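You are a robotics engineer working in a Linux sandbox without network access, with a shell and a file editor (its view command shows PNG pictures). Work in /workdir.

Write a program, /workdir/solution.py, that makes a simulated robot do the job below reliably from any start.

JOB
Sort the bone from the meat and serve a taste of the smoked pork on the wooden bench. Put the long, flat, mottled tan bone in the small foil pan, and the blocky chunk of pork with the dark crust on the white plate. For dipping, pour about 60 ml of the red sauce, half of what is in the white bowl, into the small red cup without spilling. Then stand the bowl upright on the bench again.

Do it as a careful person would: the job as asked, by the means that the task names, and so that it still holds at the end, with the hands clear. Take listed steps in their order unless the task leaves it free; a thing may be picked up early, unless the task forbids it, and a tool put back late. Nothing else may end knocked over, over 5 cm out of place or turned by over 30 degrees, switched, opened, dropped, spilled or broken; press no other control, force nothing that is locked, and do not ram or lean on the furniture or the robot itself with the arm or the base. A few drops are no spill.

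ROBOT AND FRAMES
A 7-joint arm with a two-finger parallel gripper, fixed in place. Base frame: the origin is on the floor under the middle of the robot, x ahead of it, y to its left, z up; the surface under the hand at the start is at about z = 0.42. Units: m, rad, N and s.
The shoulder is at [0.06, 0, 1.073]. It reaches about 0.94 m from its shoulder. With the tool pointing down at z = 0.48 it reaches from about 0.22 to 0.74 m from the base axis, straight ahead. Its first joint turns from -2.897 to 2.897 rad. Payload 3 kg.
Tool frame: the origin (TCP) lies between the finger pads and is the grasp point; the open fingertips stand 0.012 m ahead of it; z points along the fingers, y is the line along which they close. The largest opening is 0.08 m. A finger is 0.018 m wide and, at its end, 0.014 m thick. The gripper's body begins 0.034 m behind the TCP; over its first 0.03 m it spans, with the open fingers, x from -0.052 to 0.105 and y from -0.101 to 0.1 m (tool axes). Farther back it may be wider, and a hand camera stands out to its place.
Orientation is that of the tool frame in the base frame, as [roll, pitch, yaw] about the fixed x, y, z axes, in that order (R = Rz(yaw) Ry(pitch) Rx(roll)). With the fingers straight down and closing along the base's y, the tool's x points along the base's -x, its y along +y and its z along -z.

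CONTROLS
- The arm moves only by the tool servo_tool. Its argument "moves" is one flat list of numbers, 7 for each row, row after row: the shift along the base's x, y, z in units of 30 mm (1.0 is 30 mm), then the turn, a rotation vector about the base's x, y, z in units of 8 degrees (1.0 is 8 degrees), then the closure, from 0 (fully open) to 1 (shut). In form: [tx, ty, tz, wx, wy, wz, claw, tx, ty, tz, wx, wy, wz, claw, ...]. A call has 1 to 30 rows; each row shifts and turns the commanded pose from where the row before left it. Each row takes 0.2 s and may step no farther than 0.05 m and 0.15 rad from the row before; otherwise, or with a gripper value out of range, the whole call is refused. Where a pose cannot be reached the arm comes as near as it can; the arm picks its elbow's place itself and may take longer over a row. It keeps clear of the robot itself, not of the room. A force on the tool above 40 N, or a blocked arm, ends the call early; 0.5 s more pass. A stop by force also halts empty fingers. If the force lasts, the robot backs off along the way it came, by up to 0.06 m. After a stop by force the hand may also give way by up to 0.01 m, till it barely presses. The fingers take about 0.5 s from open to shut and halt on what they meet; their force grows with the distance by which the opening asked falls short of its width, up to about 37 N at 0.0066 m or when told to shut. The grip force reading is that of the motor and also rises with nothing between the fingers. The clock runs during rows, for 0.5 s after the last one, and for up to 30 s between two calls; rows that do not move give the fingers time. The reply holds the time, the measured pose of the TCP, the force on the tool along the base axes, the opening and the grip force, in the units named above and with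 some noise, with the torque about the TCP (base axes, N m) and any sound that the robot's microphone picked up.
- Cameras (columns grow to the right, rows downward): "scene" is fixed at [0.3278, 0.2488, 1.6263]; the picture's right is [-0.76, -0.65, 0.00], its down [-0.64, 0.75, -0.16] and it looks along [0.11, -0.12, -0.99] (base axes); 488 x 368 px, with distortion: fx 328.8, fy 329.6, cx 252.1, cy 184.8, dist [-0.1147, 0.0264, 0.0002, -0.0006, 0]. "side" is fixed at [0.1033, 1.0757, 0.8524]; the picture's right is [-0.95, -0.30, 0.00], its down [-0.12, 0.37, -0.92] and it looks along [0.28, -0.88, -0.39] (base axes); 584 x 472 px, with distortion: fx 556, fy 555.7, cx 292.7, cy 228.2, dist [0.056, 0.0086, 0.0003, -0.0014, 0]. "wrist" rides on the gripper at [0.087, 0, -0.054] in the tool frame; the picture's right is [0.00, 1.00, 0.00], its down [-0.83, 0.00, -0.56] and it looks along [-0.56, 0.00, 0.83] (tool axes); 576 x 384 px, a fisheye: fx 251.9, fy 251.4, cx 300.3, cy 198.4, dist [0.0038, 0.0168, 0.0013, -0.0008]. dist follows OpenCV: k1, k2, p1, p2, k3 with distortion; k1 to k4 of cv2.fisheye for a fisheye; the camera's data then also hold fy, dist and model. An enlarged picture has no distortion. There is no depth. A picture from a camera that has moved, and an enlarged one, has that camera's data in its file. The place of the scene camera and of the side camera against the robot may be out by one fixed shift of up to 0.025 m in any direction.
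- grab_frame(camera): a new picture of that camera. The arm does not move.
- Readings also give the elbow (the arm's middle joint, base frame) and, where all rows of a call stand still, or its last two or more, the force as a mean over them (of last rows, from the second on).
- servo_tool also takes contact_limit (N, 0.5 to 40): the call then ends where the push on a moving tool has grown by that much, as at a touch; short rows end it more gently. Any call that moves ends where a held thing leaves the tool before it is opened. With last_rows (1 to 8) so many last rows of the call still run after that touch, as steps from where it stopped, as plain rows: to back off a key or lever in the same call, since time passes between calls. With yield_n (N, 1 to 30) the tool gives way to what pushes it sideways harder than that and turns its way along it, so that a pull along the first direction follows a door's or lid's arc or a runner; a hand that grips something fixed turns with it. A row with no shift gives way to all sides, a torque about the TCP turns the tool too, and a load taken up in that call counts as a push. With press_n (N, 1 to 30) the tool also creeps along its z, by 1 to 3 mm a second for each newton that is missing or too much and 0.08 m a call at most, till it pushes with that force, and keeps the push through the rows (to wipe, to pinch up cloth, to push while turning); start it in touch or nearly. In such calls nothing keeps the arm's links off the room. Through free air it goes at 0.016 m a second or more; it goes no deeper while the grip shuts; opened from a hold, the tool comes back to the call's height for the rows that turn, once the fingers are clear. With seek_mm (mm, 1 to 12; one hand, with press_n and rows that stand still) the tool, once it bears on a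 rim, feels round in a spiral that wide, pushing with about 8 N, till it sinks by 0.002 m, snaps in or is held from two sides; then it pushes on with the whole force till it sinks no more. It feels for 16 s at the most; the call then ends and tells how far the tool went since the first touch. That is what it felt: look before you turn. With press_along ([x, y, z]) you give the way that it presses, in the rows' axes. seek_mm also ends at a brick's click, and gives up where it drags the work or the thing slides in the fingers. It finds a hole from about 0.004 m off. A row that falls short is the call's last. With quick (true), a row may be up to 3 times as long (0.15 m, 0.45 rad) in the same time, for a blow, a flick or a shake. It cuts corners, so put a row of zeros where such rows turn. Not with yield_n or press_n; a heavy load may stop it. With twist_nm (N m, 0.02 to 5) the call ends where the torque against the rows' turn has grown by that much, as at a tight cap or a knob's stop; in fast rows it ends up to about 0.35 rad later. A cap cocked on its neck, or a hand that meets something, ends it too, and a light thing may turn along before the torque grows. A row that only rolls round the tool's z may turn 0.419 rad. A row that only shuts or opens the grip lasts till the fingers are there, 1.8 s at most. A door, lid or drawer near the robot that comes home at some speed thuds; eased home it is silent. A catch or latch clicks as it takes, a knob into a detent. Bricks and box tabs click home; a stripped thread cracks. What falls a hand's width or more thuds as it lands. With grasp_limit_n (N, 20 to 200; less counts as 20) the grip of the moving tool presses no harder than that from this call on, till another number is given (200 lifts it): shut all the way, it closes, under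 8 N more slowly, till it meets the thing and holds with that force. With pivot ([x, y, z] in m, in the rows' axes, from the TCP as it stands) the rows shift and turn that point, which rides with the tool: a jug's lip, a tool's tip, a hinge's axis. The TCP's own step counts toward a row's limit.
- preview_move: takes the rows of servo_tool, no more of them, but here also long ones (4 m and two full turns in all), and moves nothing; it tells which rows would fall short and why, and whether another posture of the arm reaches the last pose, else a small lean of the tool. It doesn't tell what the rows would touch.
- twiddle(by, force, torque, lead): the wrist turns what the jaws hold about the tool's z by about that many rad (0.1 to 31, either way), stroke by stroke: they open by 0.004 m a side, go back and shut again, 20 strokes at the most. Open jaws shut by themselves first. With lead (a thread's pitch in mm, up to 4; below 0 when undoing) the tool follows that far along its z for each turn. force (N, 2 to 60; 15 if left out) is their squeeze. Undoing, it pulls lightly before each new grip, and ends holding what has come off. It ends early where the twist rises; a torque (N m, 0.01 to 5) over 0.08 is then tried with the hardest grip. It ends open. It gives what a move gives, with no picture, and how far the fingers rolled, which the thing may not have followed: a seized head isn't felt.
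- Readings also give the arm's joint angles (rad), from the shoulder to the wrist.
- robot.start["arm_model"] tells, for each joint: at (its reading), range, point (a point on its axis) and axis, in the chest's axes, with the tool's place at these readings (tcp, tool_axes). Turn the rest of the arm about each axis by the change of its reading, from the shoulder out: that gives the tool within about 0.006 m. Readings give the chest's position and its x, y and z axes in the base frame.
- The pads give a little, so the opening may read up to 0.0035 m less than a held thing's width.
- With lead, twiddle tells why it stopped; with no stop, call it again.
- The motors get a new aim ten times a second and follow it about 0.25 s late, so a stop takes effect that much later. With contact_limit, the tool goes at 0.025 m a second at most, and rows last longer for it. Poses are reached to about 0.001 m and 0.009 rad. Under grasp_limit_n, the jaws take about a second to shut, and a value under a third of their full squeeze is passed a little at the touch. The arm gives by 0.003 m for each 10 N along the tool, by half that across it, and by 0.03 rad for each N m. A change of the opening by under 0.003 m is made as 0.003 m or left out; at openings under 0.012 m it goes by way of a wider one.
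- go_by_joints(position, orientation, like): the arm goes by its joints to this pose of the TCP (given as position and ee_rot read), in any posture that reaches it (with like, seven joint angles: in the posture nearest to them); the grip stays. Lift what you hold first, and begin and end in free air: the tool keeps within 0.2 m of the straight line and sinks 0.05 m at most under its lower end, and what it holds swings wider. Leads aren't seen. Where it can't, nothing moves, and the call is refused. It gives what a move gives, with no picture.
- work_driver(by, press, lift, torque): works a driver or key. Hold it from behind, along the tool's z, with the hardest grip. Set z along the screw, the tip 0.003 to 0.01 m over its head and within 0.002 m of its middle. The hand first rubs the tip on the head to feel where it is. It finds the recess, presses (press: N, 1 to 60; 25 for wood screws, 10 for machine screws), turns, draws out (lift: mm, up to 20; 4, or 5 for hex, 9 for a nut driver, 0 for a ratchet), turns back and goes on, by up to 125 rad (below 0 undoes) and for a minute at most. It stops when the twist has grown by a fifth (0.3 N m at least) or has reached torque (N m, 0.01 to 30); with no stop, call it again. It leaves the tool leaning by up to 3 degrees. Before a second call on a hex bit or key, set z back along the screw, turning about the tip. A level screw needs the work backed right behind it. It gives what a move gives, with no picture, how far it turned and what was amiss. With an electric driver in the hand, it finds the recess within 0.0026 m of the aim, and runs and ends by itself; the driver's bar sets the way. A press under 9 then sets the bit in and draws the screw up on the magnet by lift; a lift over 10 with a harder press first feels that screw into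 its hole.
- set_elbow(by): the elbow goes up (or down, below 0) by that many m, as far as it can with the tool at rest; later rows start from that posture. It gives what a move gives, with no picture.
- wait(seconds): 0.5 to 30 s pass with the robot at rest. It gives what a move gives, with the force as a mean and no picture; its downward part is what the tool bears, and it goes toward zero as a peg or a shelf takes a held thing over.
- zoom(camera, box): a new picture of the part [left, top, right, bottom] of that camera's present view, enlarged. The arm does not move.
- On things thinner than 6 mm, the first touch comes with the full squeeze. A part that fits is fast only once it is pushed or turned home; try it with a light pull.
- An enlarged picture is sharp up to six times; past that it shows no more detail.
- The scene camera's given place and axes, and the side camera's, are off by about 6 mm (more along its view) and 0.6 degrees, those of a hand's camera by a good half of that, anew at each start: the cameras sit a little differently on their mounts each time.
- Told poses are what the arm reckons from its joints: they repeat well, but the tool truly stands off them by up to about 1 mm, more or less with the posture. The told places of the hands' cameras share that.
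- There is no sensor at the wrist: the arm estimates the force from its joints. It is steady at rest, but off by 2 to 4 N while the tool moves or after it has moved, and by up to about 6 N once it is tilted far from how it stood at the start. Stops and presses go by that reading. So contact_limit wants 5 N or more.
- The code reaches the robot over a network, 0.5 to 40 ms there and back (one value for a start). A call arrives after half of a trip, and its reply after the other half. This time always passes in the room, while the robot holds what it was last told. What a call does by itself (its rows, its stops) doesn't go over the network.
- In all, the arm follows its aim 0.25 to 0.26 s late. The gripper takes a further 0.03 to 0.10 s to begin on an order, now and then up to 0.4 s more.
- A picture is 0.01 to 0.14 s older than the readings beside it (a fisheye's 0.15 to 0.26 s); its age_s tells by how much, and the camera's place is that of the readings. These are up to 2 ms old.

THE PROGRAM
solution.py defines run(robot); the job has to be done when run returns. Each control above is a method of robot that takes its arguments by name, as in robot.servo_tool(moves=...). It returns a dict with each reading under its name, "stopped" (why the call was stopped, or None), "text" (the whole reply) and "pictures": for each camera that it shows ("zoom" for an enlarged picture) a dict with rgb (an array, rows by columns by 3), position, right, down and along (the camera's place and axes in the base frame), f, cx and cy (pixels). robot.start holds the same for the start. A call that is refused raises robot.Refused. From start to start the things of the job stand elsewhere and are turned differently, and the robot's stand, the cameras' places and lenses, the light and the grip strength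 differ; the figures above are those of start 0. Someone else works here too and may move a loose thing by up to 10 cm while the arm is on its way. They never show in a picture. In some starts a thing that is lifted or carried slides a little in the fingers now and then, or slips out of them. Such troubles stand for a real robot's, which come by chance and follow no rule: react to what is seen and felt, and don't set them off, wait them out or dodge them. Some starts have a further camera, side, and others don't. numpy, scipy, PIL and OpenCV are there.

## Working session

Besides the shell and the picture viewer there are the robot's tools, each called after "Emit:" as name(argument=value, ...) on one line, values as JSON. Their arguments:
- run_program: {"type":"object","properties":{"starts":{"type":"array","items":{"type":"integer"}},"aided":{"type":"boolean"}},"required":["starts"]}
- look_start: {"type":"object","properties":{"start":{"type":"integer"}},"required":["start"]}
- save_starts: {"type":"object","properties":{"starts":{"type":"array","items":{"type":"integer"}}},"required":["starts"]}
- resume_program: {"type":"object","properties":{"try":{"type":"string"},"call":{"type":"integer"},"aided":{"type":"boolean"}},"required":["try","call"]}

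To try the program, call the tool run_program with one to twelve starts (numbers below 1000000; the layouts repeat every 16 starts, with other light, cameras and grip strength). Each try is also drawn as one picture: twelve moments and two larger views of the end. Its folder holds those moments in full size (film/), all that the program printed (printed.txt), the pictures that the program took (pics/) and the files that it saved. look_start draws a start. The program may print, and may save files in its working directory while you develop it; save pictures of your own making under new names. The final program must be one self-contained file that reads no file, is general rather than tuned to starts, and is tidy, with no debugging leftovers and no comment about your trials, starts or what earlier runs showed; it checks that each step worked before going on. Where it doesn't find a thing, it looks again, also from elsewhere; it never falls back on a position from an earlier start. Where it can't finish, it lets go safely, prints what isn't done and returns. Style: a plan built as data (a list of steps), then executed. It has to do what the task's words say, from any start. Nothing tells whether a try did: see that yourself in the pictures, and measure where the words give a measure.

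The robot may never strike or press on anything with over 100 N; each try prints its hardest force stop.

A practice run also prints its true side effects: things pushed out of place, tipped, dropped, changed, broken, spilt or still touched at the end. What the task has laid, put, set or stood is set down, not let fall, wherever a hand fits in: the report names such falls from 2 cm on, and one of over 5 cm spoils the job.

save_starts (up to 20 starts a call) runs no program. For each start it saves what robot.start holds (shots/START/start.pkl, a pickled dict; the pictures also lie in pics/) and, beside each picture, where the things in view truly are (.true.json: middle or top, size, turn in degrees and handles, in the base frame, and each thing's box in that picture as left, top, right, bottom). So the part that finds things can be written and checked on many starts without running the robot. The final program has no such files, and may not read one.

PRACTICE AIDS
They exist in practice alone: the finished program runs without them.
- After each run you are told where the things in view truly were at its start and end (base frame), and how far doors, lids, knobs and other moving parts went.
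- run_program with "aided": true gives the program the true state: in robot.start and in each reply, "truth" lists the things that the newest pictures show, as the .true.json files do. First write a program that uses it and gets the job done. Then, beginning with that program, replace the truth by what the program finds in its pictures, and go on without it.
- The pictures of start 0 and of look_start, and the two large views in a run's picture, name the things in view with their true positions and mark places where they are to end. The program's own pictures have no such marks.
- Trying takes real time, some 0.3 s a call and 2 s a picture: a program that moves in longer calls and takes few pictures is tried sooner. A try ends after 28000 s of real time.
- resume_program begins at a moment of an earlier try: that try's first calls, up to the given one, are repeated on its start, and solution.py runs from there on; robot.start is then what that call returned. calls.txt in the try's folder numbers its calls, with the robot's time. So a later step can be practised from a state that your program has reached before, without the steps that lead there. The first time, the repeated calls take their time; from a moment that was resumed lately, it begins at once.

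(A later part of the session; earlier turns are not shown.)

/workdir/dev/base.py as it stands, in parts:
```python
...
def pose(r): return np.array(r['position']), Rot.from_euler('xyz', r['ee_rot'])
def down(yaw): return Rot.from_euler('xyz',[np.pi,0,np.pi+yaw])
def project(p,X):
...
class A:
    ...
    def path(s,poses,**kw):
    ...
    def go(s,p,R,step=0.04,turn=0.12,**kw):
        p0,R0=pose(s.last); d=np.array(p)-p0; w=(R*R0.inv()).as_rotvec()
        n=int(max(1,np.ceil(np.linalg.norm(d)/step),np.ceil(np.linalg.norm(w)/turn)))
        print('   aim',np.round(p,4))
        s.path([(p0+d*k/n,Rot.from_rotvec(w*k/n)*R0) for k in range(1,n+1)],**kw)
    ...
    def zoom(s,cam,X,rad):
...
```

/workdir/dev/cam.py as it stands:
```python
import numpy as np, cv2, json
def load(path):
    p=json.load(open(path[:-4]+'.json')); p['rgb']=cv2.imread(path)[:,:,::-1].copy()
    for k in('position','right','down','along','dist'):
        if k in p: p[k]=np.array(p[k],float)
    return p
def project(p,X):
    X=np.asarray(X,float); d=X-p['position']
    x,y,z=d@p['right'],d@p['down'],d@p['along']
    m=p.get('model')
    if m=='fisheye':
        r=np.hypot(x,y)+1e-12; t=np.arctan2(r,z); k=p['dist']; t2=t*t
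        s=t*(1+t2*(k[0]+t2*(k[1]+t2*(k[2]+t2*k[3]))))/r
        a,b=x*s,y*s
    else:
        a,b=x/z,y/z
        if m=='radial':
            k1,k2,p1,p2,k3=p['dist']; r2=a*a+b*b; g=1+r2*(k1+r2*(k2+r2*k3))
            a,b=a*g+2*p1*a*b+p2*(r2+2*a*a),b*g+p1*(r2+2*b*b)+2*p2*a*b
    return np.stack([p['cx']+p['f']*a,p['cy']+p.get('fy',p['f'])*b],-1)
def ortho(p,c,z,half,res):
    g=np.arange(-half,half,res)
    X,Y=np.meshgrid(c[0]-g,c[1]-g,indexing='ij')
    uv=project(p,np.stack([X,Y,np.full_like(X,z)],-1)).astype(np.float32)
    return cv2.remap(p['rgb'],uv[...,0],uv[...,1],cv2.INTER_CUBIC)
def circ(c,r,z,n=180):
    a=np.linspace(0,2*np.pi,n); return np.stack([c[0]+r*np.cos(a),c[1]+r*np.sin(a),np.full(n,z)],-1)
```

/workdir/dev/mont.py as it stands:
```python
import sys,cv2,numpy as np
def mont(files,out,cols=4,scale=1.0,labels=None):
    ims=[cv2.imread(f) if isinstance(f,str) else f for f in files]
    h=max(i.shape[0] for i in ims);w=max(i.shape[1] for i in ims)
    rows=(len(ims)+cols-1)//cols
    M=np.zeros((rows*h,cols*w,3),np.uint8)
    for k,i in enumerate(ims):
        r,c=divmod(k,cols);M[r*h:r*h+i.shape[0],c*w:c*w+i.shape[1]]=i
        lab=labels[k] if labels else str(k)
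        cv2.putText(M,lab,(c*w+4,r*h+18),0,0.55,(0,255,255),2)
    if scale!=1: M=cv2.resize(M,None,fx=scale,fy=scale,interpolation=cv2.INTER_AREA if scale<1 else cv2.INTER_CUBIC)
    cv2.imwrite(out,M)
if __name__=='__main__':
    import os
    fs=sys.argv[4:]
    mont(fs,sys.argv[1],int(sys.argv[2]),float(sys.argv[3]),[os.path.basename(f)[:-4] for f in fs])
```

```bash
cd /workdir; head -62 runs/004_start0/printed.txt | cut -c1-230;  P=runs/004_start0/pics; python3 dev/mont.py view/a.png 6 0.57 $(ls $P/*.png | grep -v 000_)
```

```text
   aim [0.398 0.021 0.62 ]
path t 1.9 [0.3981, 0.021, 0.62] [-3.14, 0.0, 3.138] F [-1.5, -2.8, -0.7] [0.23, -0.14, 0.02] gap 0.0799 0.1 q [0.016, 0.859, 0.08, 2.599, 0.201, -0.319, -0.119] None []
-180 1 every row is in reach
-180 -1 would fall short: row 10 (row 10: joint 2, 5 at its end (1 is at the shoulder); short by 0.009 m and 0.07 rad; another posture of the arm reaches the last pose)
-150 1 every row is in reach
-150 -1 every row is in reach
-120 1 every row is in reach
-120 -1 every row is in reach
-90 1 every row is in reach
-90 -1 every row is in reach
-60 1 would fall short: row 4, 5, 6, 7, 8, 9, 10 (row 4: the arm would meet the robot's body; short by 0.136 m and 0.0 rad; another posture of the arm reaches the last pose)
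-60 -1 would fall short: row 2, 3, 4, 5, 6, 7 (row 2: joint 6, 7 at its end (1 is at the shoulder); short by 0.07 m and 0.017 rad; another posture of the arm reaches the last pose)
-30 1 would fall short: row 1, 2, 3, 4, 5, 6, 7, 8 (row 1: joint 6 at its end (1 is at the shoulder); short by 0.023 m and 0.314 rad; another posture of the arm reaches the last pose)
-30 -1 would fall short: row 1, 2, 3, 4, 5, 6, 7, 8 (row 1: joint 6 at its end (1 is at the shoulder); short by 0.042 m and 1.204 rad; another posture of the arm reaches the last pose)
0 1 would fall short: row 1, 2, 3, 4, 5, 6, 7, 8, 9 (row 1: joint 6 at its end (1 is at the shoulder); short by 0.036 m and 0.838 rad; another posture of the arm reaches the last pose)
0 -1 would fall short: row 1, 2, 3, 4, 5, 6, 7, 8, 9 (row 1: joint 6 at its end (1 is at the shoulder); short by 0.038 m and 0.855 rad; another posture of the arm reaches the last pose)
30 1 would fall short: row 1, 2, 3, 4, 5, 6 (row 1: joint 6 at its end (1 is at the shoulder); short by 0.042 m and 1.204 rad; another posture of the arm reaches the last pose)
30 -1 would fall short: row 1, 2, 3, 4, 5, 6 (row 1: joint 6 at its end (1 is at the shoulder); short by 0.029 m and 0.401 rad; another posture of the arm reaches the last pose)
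60 1 would fall short: row 1 (row 1: joint 6 at its end (1 is at the shoulder); short by 0.041 m and 1.274 rad; another posture of the arm reaches the last pose)
60 -1 every row is in reach
90 1 every row is in reach
90 -1 every row is in reach
120 1 would fall short: row 10 (row 10: joint 2, 5 at its end (1 is at the shoulder); short by 0.018 m and 0.14 rad; another posture of the arm reaches the last pose)
120 -1 every row is in reach
150 1 would fall short: row 9, 10 (row 9: joint 5 at its end (1 is at the shoulder); short by 0.004 m and 0.035 rad; no clear posture reaches the last pose from here; it does with the tool turned by [0.122,
150 -1 would fall short: row 9, 10 (row 9: joint 5 at its end (1 is at the shoulder); short by 0.004 m and 0.035 rad; no clear posture reaches the last pose from here; it does with the tool turned by [-0.122
   aim [0.428  0.1027 0.514 ]
path t 3.4 [0.4287, 0.102, 0.5148] [-2.901, -0.004, -3.14] F [-0.6, -0.9, 0.5] [-0.05, 0.17, 0.07] gap 0.0356 0.0 q [0.675, 1.213, -0.145, 2.175, 0.522, -0.117, 0.096] None []
   aim [0.428  0.0906 0.4655]
path t 5.9 [0.4273, 0.0913, 0.4651] [-2.895, 0.004, -3.136] F [-0.2, -1.0, 3.1] [0.02, 0.17, 0.06] gap 0.0356 0.0 q [0.646, 1.368, -0.136, 2.042, 0.508, -0.147, 0.108] None []
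grip t 7.6 [0.4281, 0.0898, 0.4664] [-2.878, 0.002, -3.135] F [-1.1, -2.2, 3.3] [-0.77, -0.02, 0.39] gap 0.0041 37.3 q [0.674, 1.368, -0.154, 2.042, 0.517, -0.131, 0.117] None [('mean force', [-0.68, -2.34, 3.43])]
[{'name': 'sauce bowl', 'centre': [0.427, 0.024, 0.451], 'size': [0.15, 0.146, 0.061], 'yaw': -77.0, 'tilt': 0, 'foot_top_z': [0.419, 0.482]}]
   aim [0.428  0.0906 0.5555]
path t 10.5 [0.4277, 0.0929, 0.5541] [-2.913, 0.0, 3.138] F [0.0, -2.4, -5.0] [0.42, 0.15, -0.21] gap 0.0038 36.9 q [0.644, 1.091, -0.145, 2.293, 0.506, -0.131, 0.073] None []
[{'name': 'sauce bowl', 'centre': [0.426, 0.028, 0.534], 'size': [0.15, 0.146, 0.061], 'yaw': -77.0, 'tilt': 5, 'foot_top_z': [0.496, 0.571]}]
   aim [ 0.336  -0.0324  0.5305]
path t 13.3 [0.3359, -0.0328, 0.5307] [-2.899, 0.0, 3.141] F [-0.6, 0.8, -4.4] [-0.04, 0.01, 0.03] gap 0.0038 37.1 q [0.276, 1.241, -0.087, 2.475, 0.304, -0.534, -0.014] None []
path t 16.2 [0.3363, -0.0364, 0.559] [3.007, 0.003, -3.14] F [-0.5, -0.9, -5.2] [0.18, -0.2, -0.14] gap 0.0038 37.1 q [-0.323, 1.115, 0.023, 2.56, -0.225, -0.506, -0.119] None []
path t 17.1 [0.3363, -0.0387, 0.5621] [2.967, 0.0, -3.14] F [-0.5, -1.1, -5.9] [0.16, -0.02, 0.0] gap 0.0038 36.9 q [-0.396, 1.105, 0.038, 2.56, -0.283, -0.473, -0.131] None []
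tilt 24 t 19.6 [0.3363, -0.0388, 0.5621] [2.967, 0.0, -3.14] F [-0.5, -0.9, -5.8] [0.16, 0.0, 0.02] gap 0.0038 37.5 q [-0.396, 1.105, 0.038, 2.56, -0.283, -0.473, -0.131] None [('mean force', [-0.47, -0.93, -5.94])]
[{'name': 'sauce bowl', 'centre': [0.335, -0.091, 0.518], 'size': [0.15, 0.146, 0.061], 'yaw': -75.0, 'tilt': 28, 'foot_top_z': [0.449, 0.586]}]
path t 20.5 [0.3358, -0.0399, 0.5645] [2.929, 0.0, 3.134] F [-1.6, -1.5, -6.0] [0.31, -0.18, 0.03] gap 0.0038 36.6 q [-0.468, 1.098, 0.059, 2.56, -0.332, -0.447, -0.136] None []
tilt 26 t 23.0 [0.3356, -0.04, 0.5644] [2.929, -0.001, 3.134] F [-1.5, -1.7, -6.1] [0.3, -0.19, 0.05] gap 0.0038 36.4 q [-0.468, 1.098, 0.058, 2.56, -0.332, -0.447, -0.136] None [('mean force', [-1.63, -1.62, -6.07])]
[{'name': 'sauce bowl', 'centre': [0.334, -0.09, 0.518], 'size': [0.15, 0.146, 0.061], 'yaw': -76.0, 'tilt': 30, 'foot_top_z': [0.447, 0.589]}]
path t 24.0 [0.3363, -0.0418, 0.5677] [2.897, -0.005, -3.139] F [-1.9, -0.7, -6.7] [0.25, -0.2, -0.29] gap 0.0038 37.0 q [-0.527, 1.086, 0.075, 2.56, -0.379, -0.408, -0.148] None []
tilt 28 t 26.5 [0.3361, -0.0417, 0.5676] [2.897, -0.005, -3.139] F [-1.9, -0.5, -6.8] [0.22, -0.19, -0.3] gap 0.0038 36.6 q [-0.527, 1.086, 0.073, 2.56, -0.379, -0.408, -0.148] None [('mean force', [-1.86, -0.62, -6.76])]
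[{'name': 'sauce bowl', 'centre': [0.334, -0.09, 0.52], 'size': [0.15, 0.146, 0.061], 'yaw': -75.0, 'tilt': 32, 'foot_top_z': [0.447, 0.593]}]
path t 27.6 [0.3357, -0.044, 0.5701] [2.864, 0.003, -3.138] F [-1.2, -0.1, -5.8] [0.1, -0.13, -0.02] gap 0.0038 36.0 q [-0.593, 1.086, 0.091, 2.559, -0.426, -0.389, -0.162] None []
tilt 30 t 30.1 [0.3357, -0.0439, 0.57] [2.864, 0.003, -3.138] F [-1.1, -0.1, -5.8] [0.13, -0.14, 0.0] gap 0.0038 37.3 q [-0.593, 1.086, 0.091, 2.559, -0.426, -0.389, -0.162] None [('mean force', [-1.1, -0.13, -5.82])]
[{'name': 'sauce bowl', 'centre': [0.334, -0.091, 0.521], 'size': [0.15, 0.146, 0.061], 'yaw': -74.0, 'tilt': 33, 'foot_top_z': [0.445, 0.596]}]
path t 31.1 [0.3362, -0.0469, 0.5719] [2.827, 0.004, 3.138] F [-1.6, -0.1, -6.7] [0.18, -0.23, -0.1] gap 0.0038 37.5 q [-0.674, 1.084, 0.117, 2.552, -0.475, -0.347, -0.173] None []
tilt 32 t 33.6 [0.3361, -0.0467, 0.5719] [2.827, 0.004, 3.14] F [-1.7, -0.2, -6.0] [0.15, -0.32, -0.16] gap 0.0038 37.2 q [-0.674, 1.084, 0.117, 2.552, -0.475, -0.347, -0.173] None [('mean force', [-1.74, -0.06, -6.01])]
[{'name': 'sauce bowl', 'centre': [0.334, -0.092, 0.521], 'size': [0.15, 0.146, 0.061], 'yaw': -74.0, 'tilt': 36, 'foot_top_z': [0.443, 0.598]}]
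path t 34.5 [0.3359, -0.0482, 0.5743] [2.786, -0.002, 3.14] F [-1.6, -2.0, -7.4] [0.34, -0.3, -0.01] gap 0.0038 37.0 q [-0.759, 1.082, 0.148, 2.545, -0.52, -0.291, -0.185] None []
tilt 34 t 37.0 [0.3358, -0.0479, 0.5744] [2.794, -0.002, 3.14] F [-0.6, -1.1, -7.8] [0.4, -0.23, -0.1] gap 0.0038 36.5 q [-0.744, 1.079, 0.143, 2.548, -0.513, -0.3, -0.182] None [('mean force', [-0.73, -1.3, -7.87])]
[{'name': 'sauce bowl', 'centre': [0.334, -0.091, 0.522], 'size': [0.15, 0.146, 0.061], 'yaw': -74.0, 'tilt': 38, 'foot_top_z': [0.443, 0.601]}]
path t 37.9 [0.3361, -0.0502, 0.5767] [2.756, 0.002, -3.141] F [-0.7, -0.7, -6.4] [0.27, -0.06, -0.12] gap 0.0038 37.0 q [-0.827, 1.082, 0.175, 2.541, -0.555, -0.251, -0.199] None []
tilt 36 t 40.5 [0.336, -0.0504, 0.5766] [2.757, 0.0, 3.14] F [-0.2, -1.0, -6.6] [0.29, -0.04, -0.16] gap 0.0038 37.1 q [-0.827, 1.08, 0.175, 2.541, -0.555, -0.253, -0.199] None [('mean force', [-0.29, -0.94, -6.55])]
[{'name': 'sauce bowl', 'centre': [0.334, -0.092, 0.523], 'size': [0.15, 0.146, 0.061], 'yaw': -73.0, 'tilt': 40, 'foot_top_z': [0.442, 0.603]}]
path t 41.4 [0.3367, -0.0531, 0.5808] [2.722, 0.0, 3.142] F [-0.3, -1.0, -6.6] [0.37, -0.03, -0.02] gap 0.0038 37.4 q [-0.908, 1.079, 0.209, 2.538, -0.588, -0.197, -0.216] None []
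tilt 38 t 43.9 [0.3366, -0.0532, 0.5808] [2.725, 0.0, -3.142] F [-0.1, -1.1, -6.2] [0.32, 0.02, 0.04] gap 0.0038 37.1 q [-0.908, 1.079, 0.209, 2.538, -0.588, -0.197, -0.216] None [('mean force', [-0.18, -1.14, -6.19])]
[{'name': 'sauce bowl', 'centre': [0.335, -0.093, 0.525], 'size': [0.15, 0.146, 0.061], 'yaw': -73.0, 'tilt': 41, 'foot_top_z': [0.443, 0.607]}]
```

View /workdir/view/a.png

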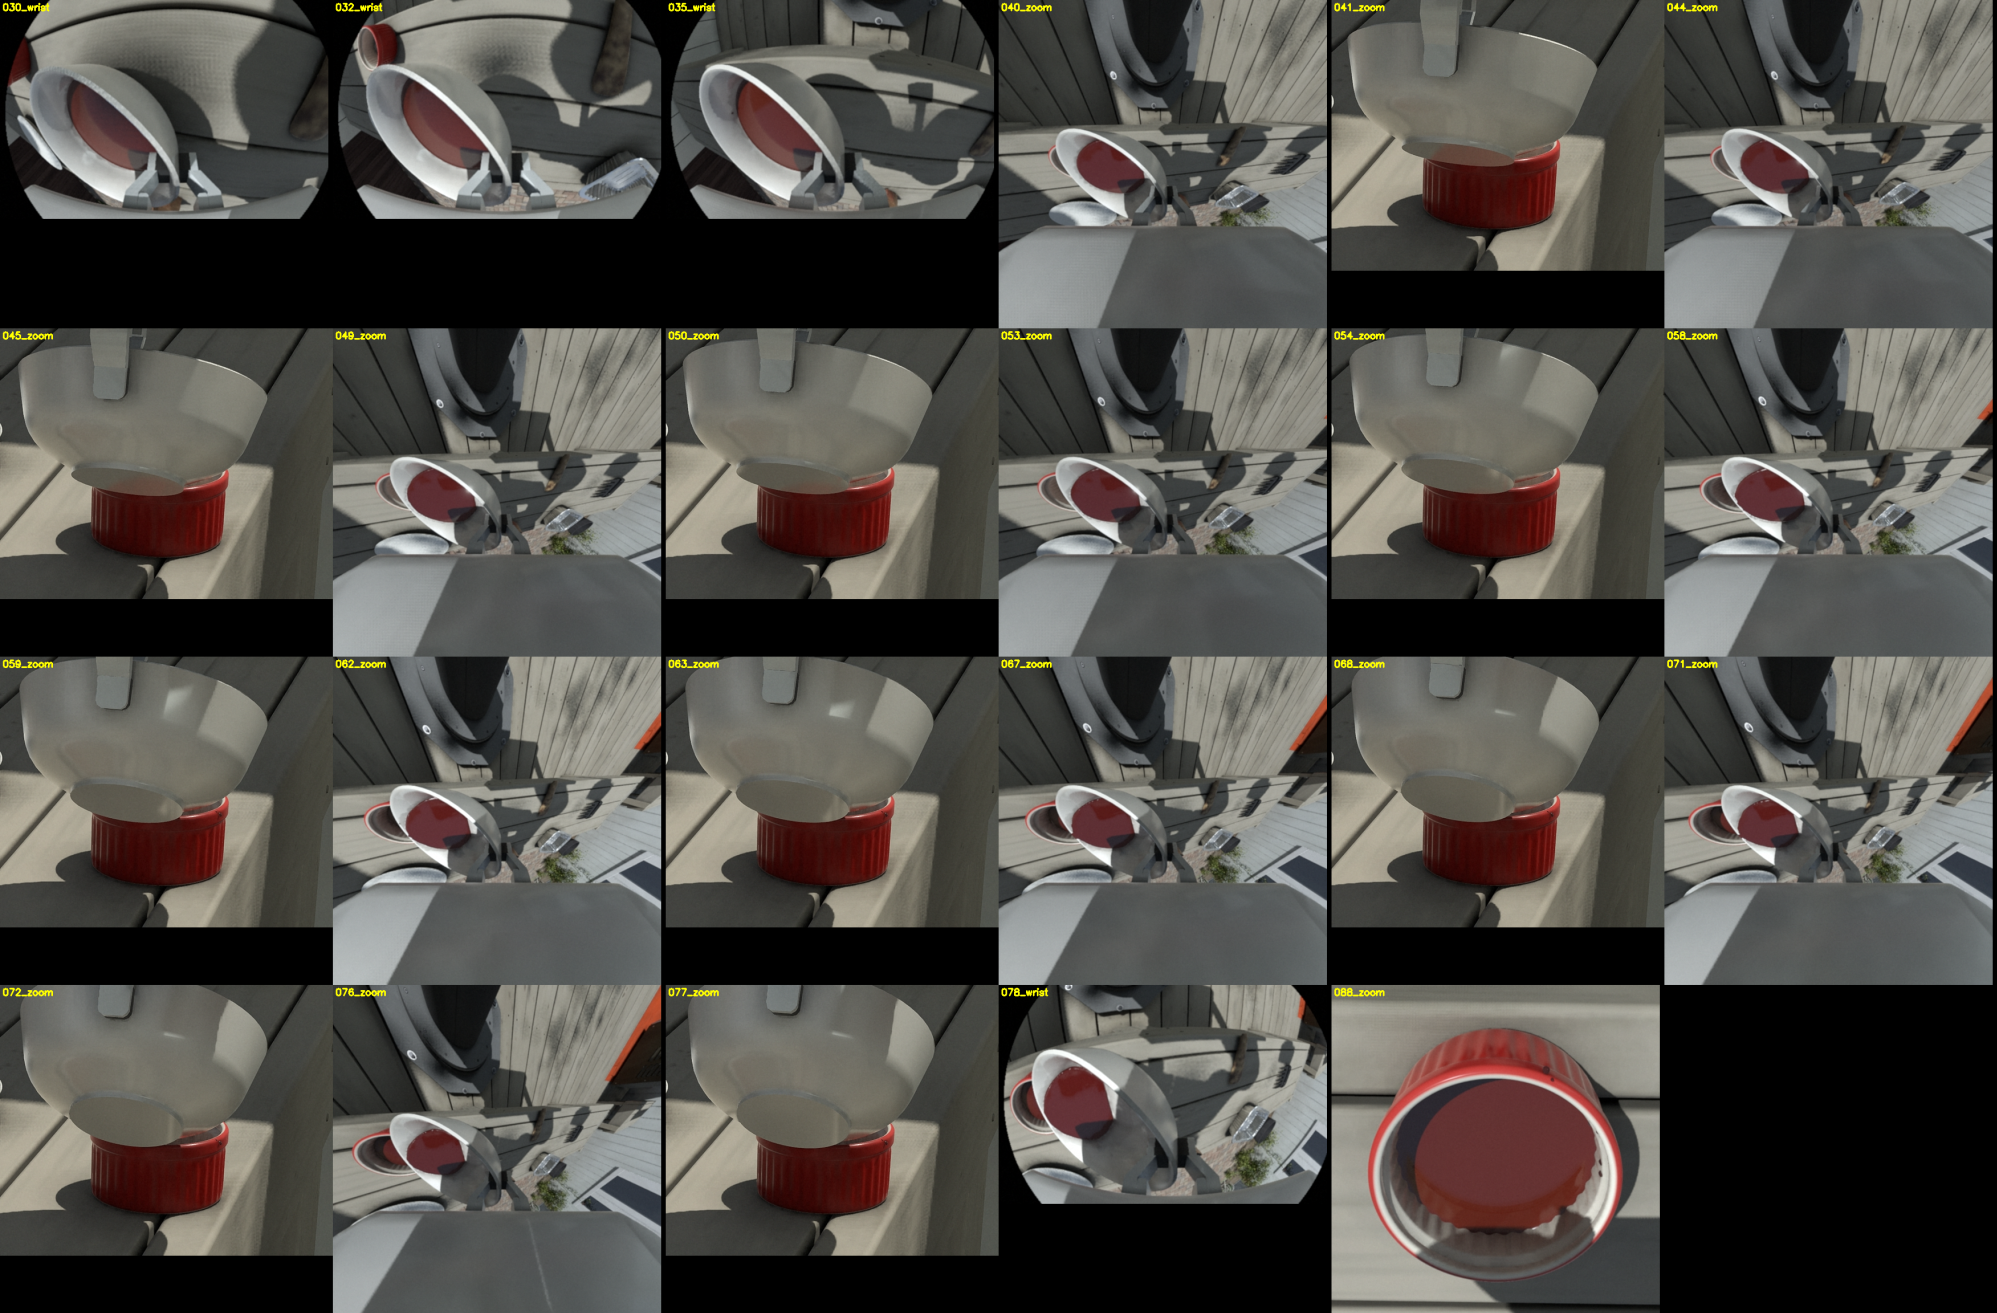

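```bash
cd /workdir; P=runs/004_start0/pics; cat $P/067_zoom.json; python3 - <<'E'
import sys;sys.path.insert(0,'dev')
from cam import *; from mont import mont
P='runs/004_start0/pics/'
o=[cv2.resize(cv2.imread(P+f'{k}_zoom.png')[200:344,30:222],None,fx=3,fy=3,interpolation=cv2.INTER_CUBIC) for k in('062','067','071')]
o+=[cv2.imread(P+'068_zoom.png'),cv2.resize(cv2.imread(P+'078_wrist.png')[100:292,:192],None,fx=3,fy=3,interpolation=cv2.INTER_CUBIC),cv2.imread(P+'088_zoom.png')]
mont(o,'view/a.png',3)
E
```

```text
{"position": [0.25, -0.0703, 0.6267], "right": [0.0016, 0.9266, 0.376], "down": [0.8267, -0.2129, 0.521], "along": [0.5627, 0.31, -0.7663], "f": 134.3, "cx": 287.8, "cy": 287.8, "age_s": 0.242}
```

View /workdir/view/a.png

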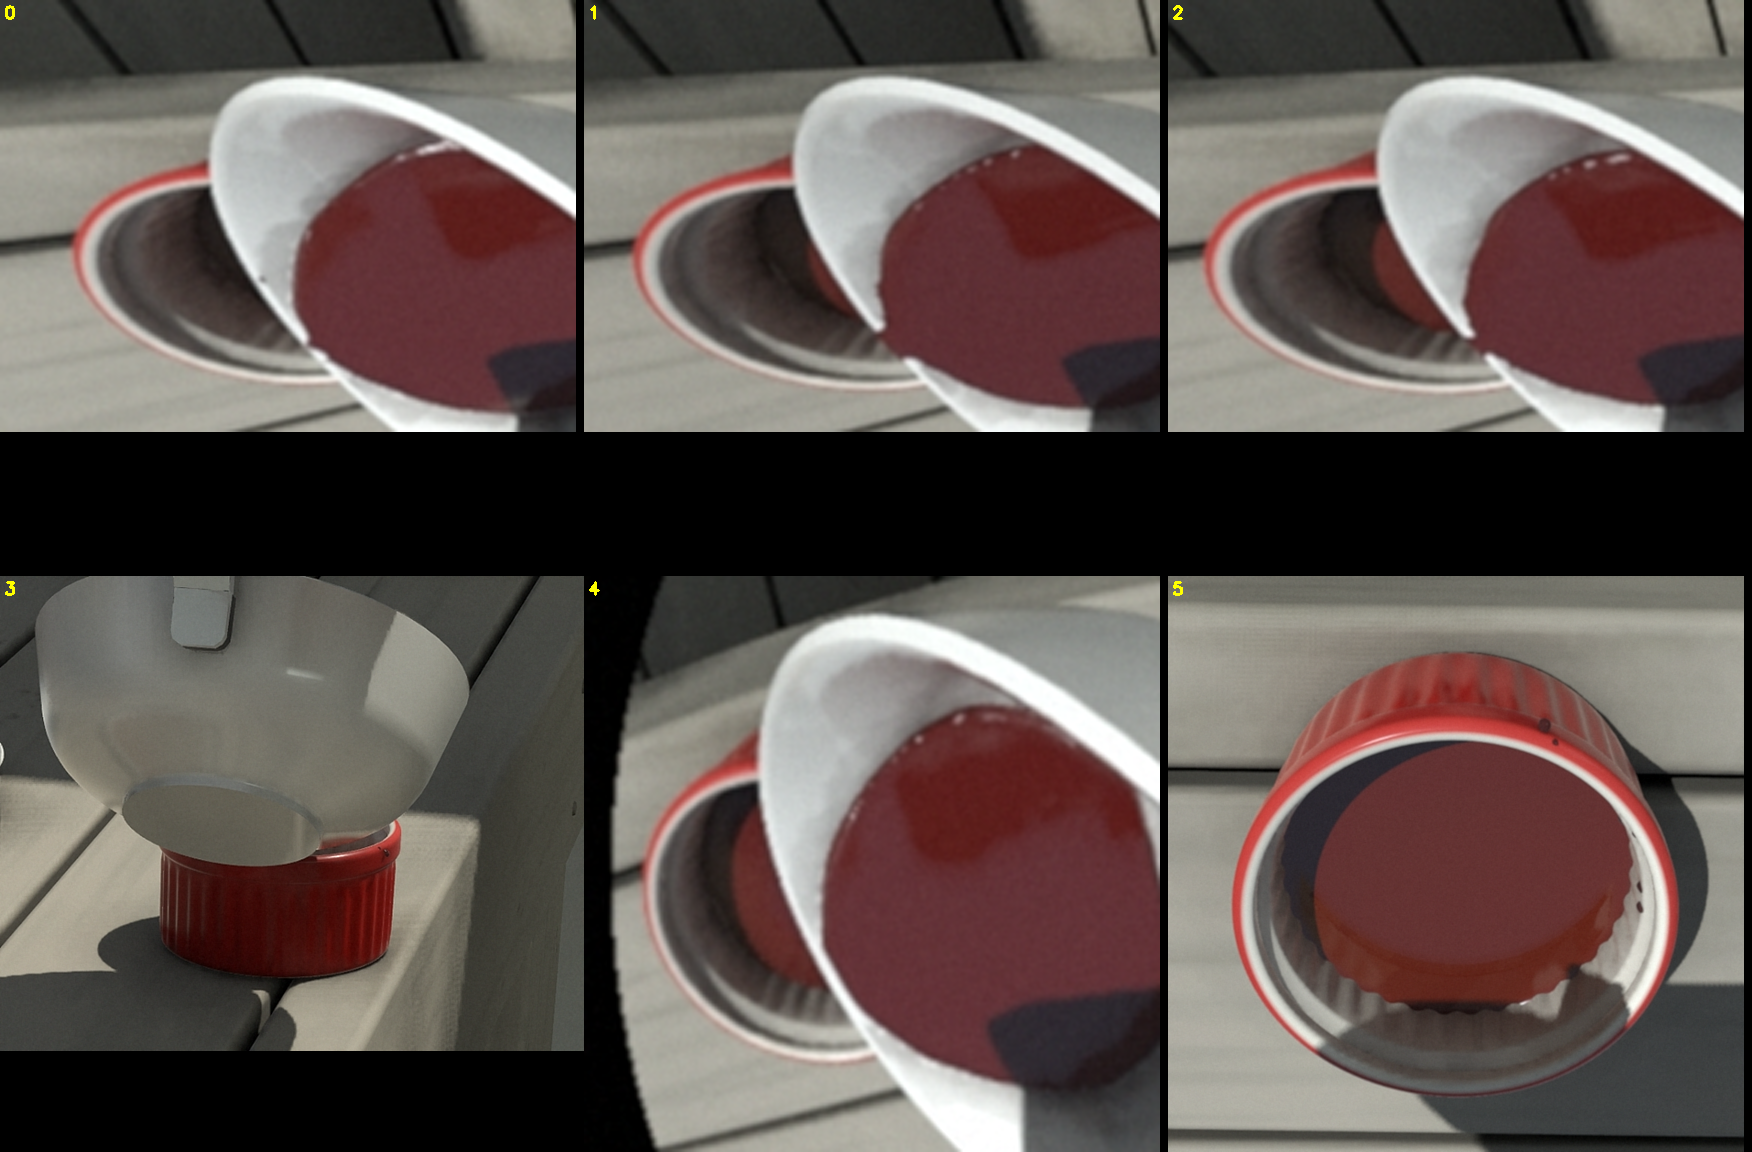

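```bash
cd /workdir; cat dev/base.py > solution.py; cat >> solution.py <<'E'
def zoomat(a,c,rad):
    pic=dict(a.r.start['pictures']['wrist']); p,R=pose(a.last)
    pic['position']=p+R.apply([.087,0,-.054]); pic['right']=R.apply([0,1,0]); pic['down']=R.apply([-.8278,0,-.5611]); pic['along']=R.apply([-.5611,0,.8278])
    t=np.linspace(0,6.28,24); uv=project(pic,np.array(c)+rad*np.stack([np.cos(t),np.sin(t),0*t],-1))
    lo=np.maximum(uv.min(0),[120,10]); hi=np.minimum(uv.max(0),[480,330])
    return a.r.zoom(camera='wrist',box=[int(lo[0]),int(lo[1]),int(hi[0]),int(hi[1])])
def run(robot):
    a=A(robot); out=[]
    T={t['name']:t for t in robot.start['truth']}
    def keep(tag,r):
        for t in r['truth']: T[t['name']]=t
        pic=list(r['pictures'].values())[0]
        out.append((tag,pic,dict(T),dict(p=a.last['position'],e=a.last['ee_rot'])))
    out.append(('scene',robot.start['pictures']['scene'],dict(T),None))
    for az in np.radians([-35,0,35]):
        a.go([.06+.38*np.cos(az),.38*np.sin(az),.72],down(az),step=.048)
        keep('survey',robot.grab_frame(camera='wrist'))
    for n,rad in [('shoulder bone',.16),('small foil water pan',.2),('piece of pork',.14),('sauce bowl',.11),('ramekin',.07),('side plate',.18)]:
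        c=np.array(T[n]['centre']); d=c[:2]-[.06,0]; az=np.arctan2(d[1],d[0]); r=np.clip(np.hypot(*d),.32,.66)
        a.go([.06+r*np.cos(az),r*np.sin(az),.6],down(az),step=.048)
        keep(n,zoomat(a,c,rad))
        if n in('shoulder bone','piece of pork'):
            c=np.array(T[n]['centre'])
            per=np.pi if 'bone' in n else np.pi/2
            yaw=az+(np.radians(T[n]['yaw'])-az+per/2)%per-per/2
            a.go([c[0],c[1],.53],down(yaw),step=.03,turn=.145)
            keep(n+' low',zoomat(a,c,.1))
            a.go([c[0],c[1],.6],down(az),step=.048,turn=.145)
    pickle.dump(out,open('data.pkl','wb'))
E
```

```text
(no output)
```

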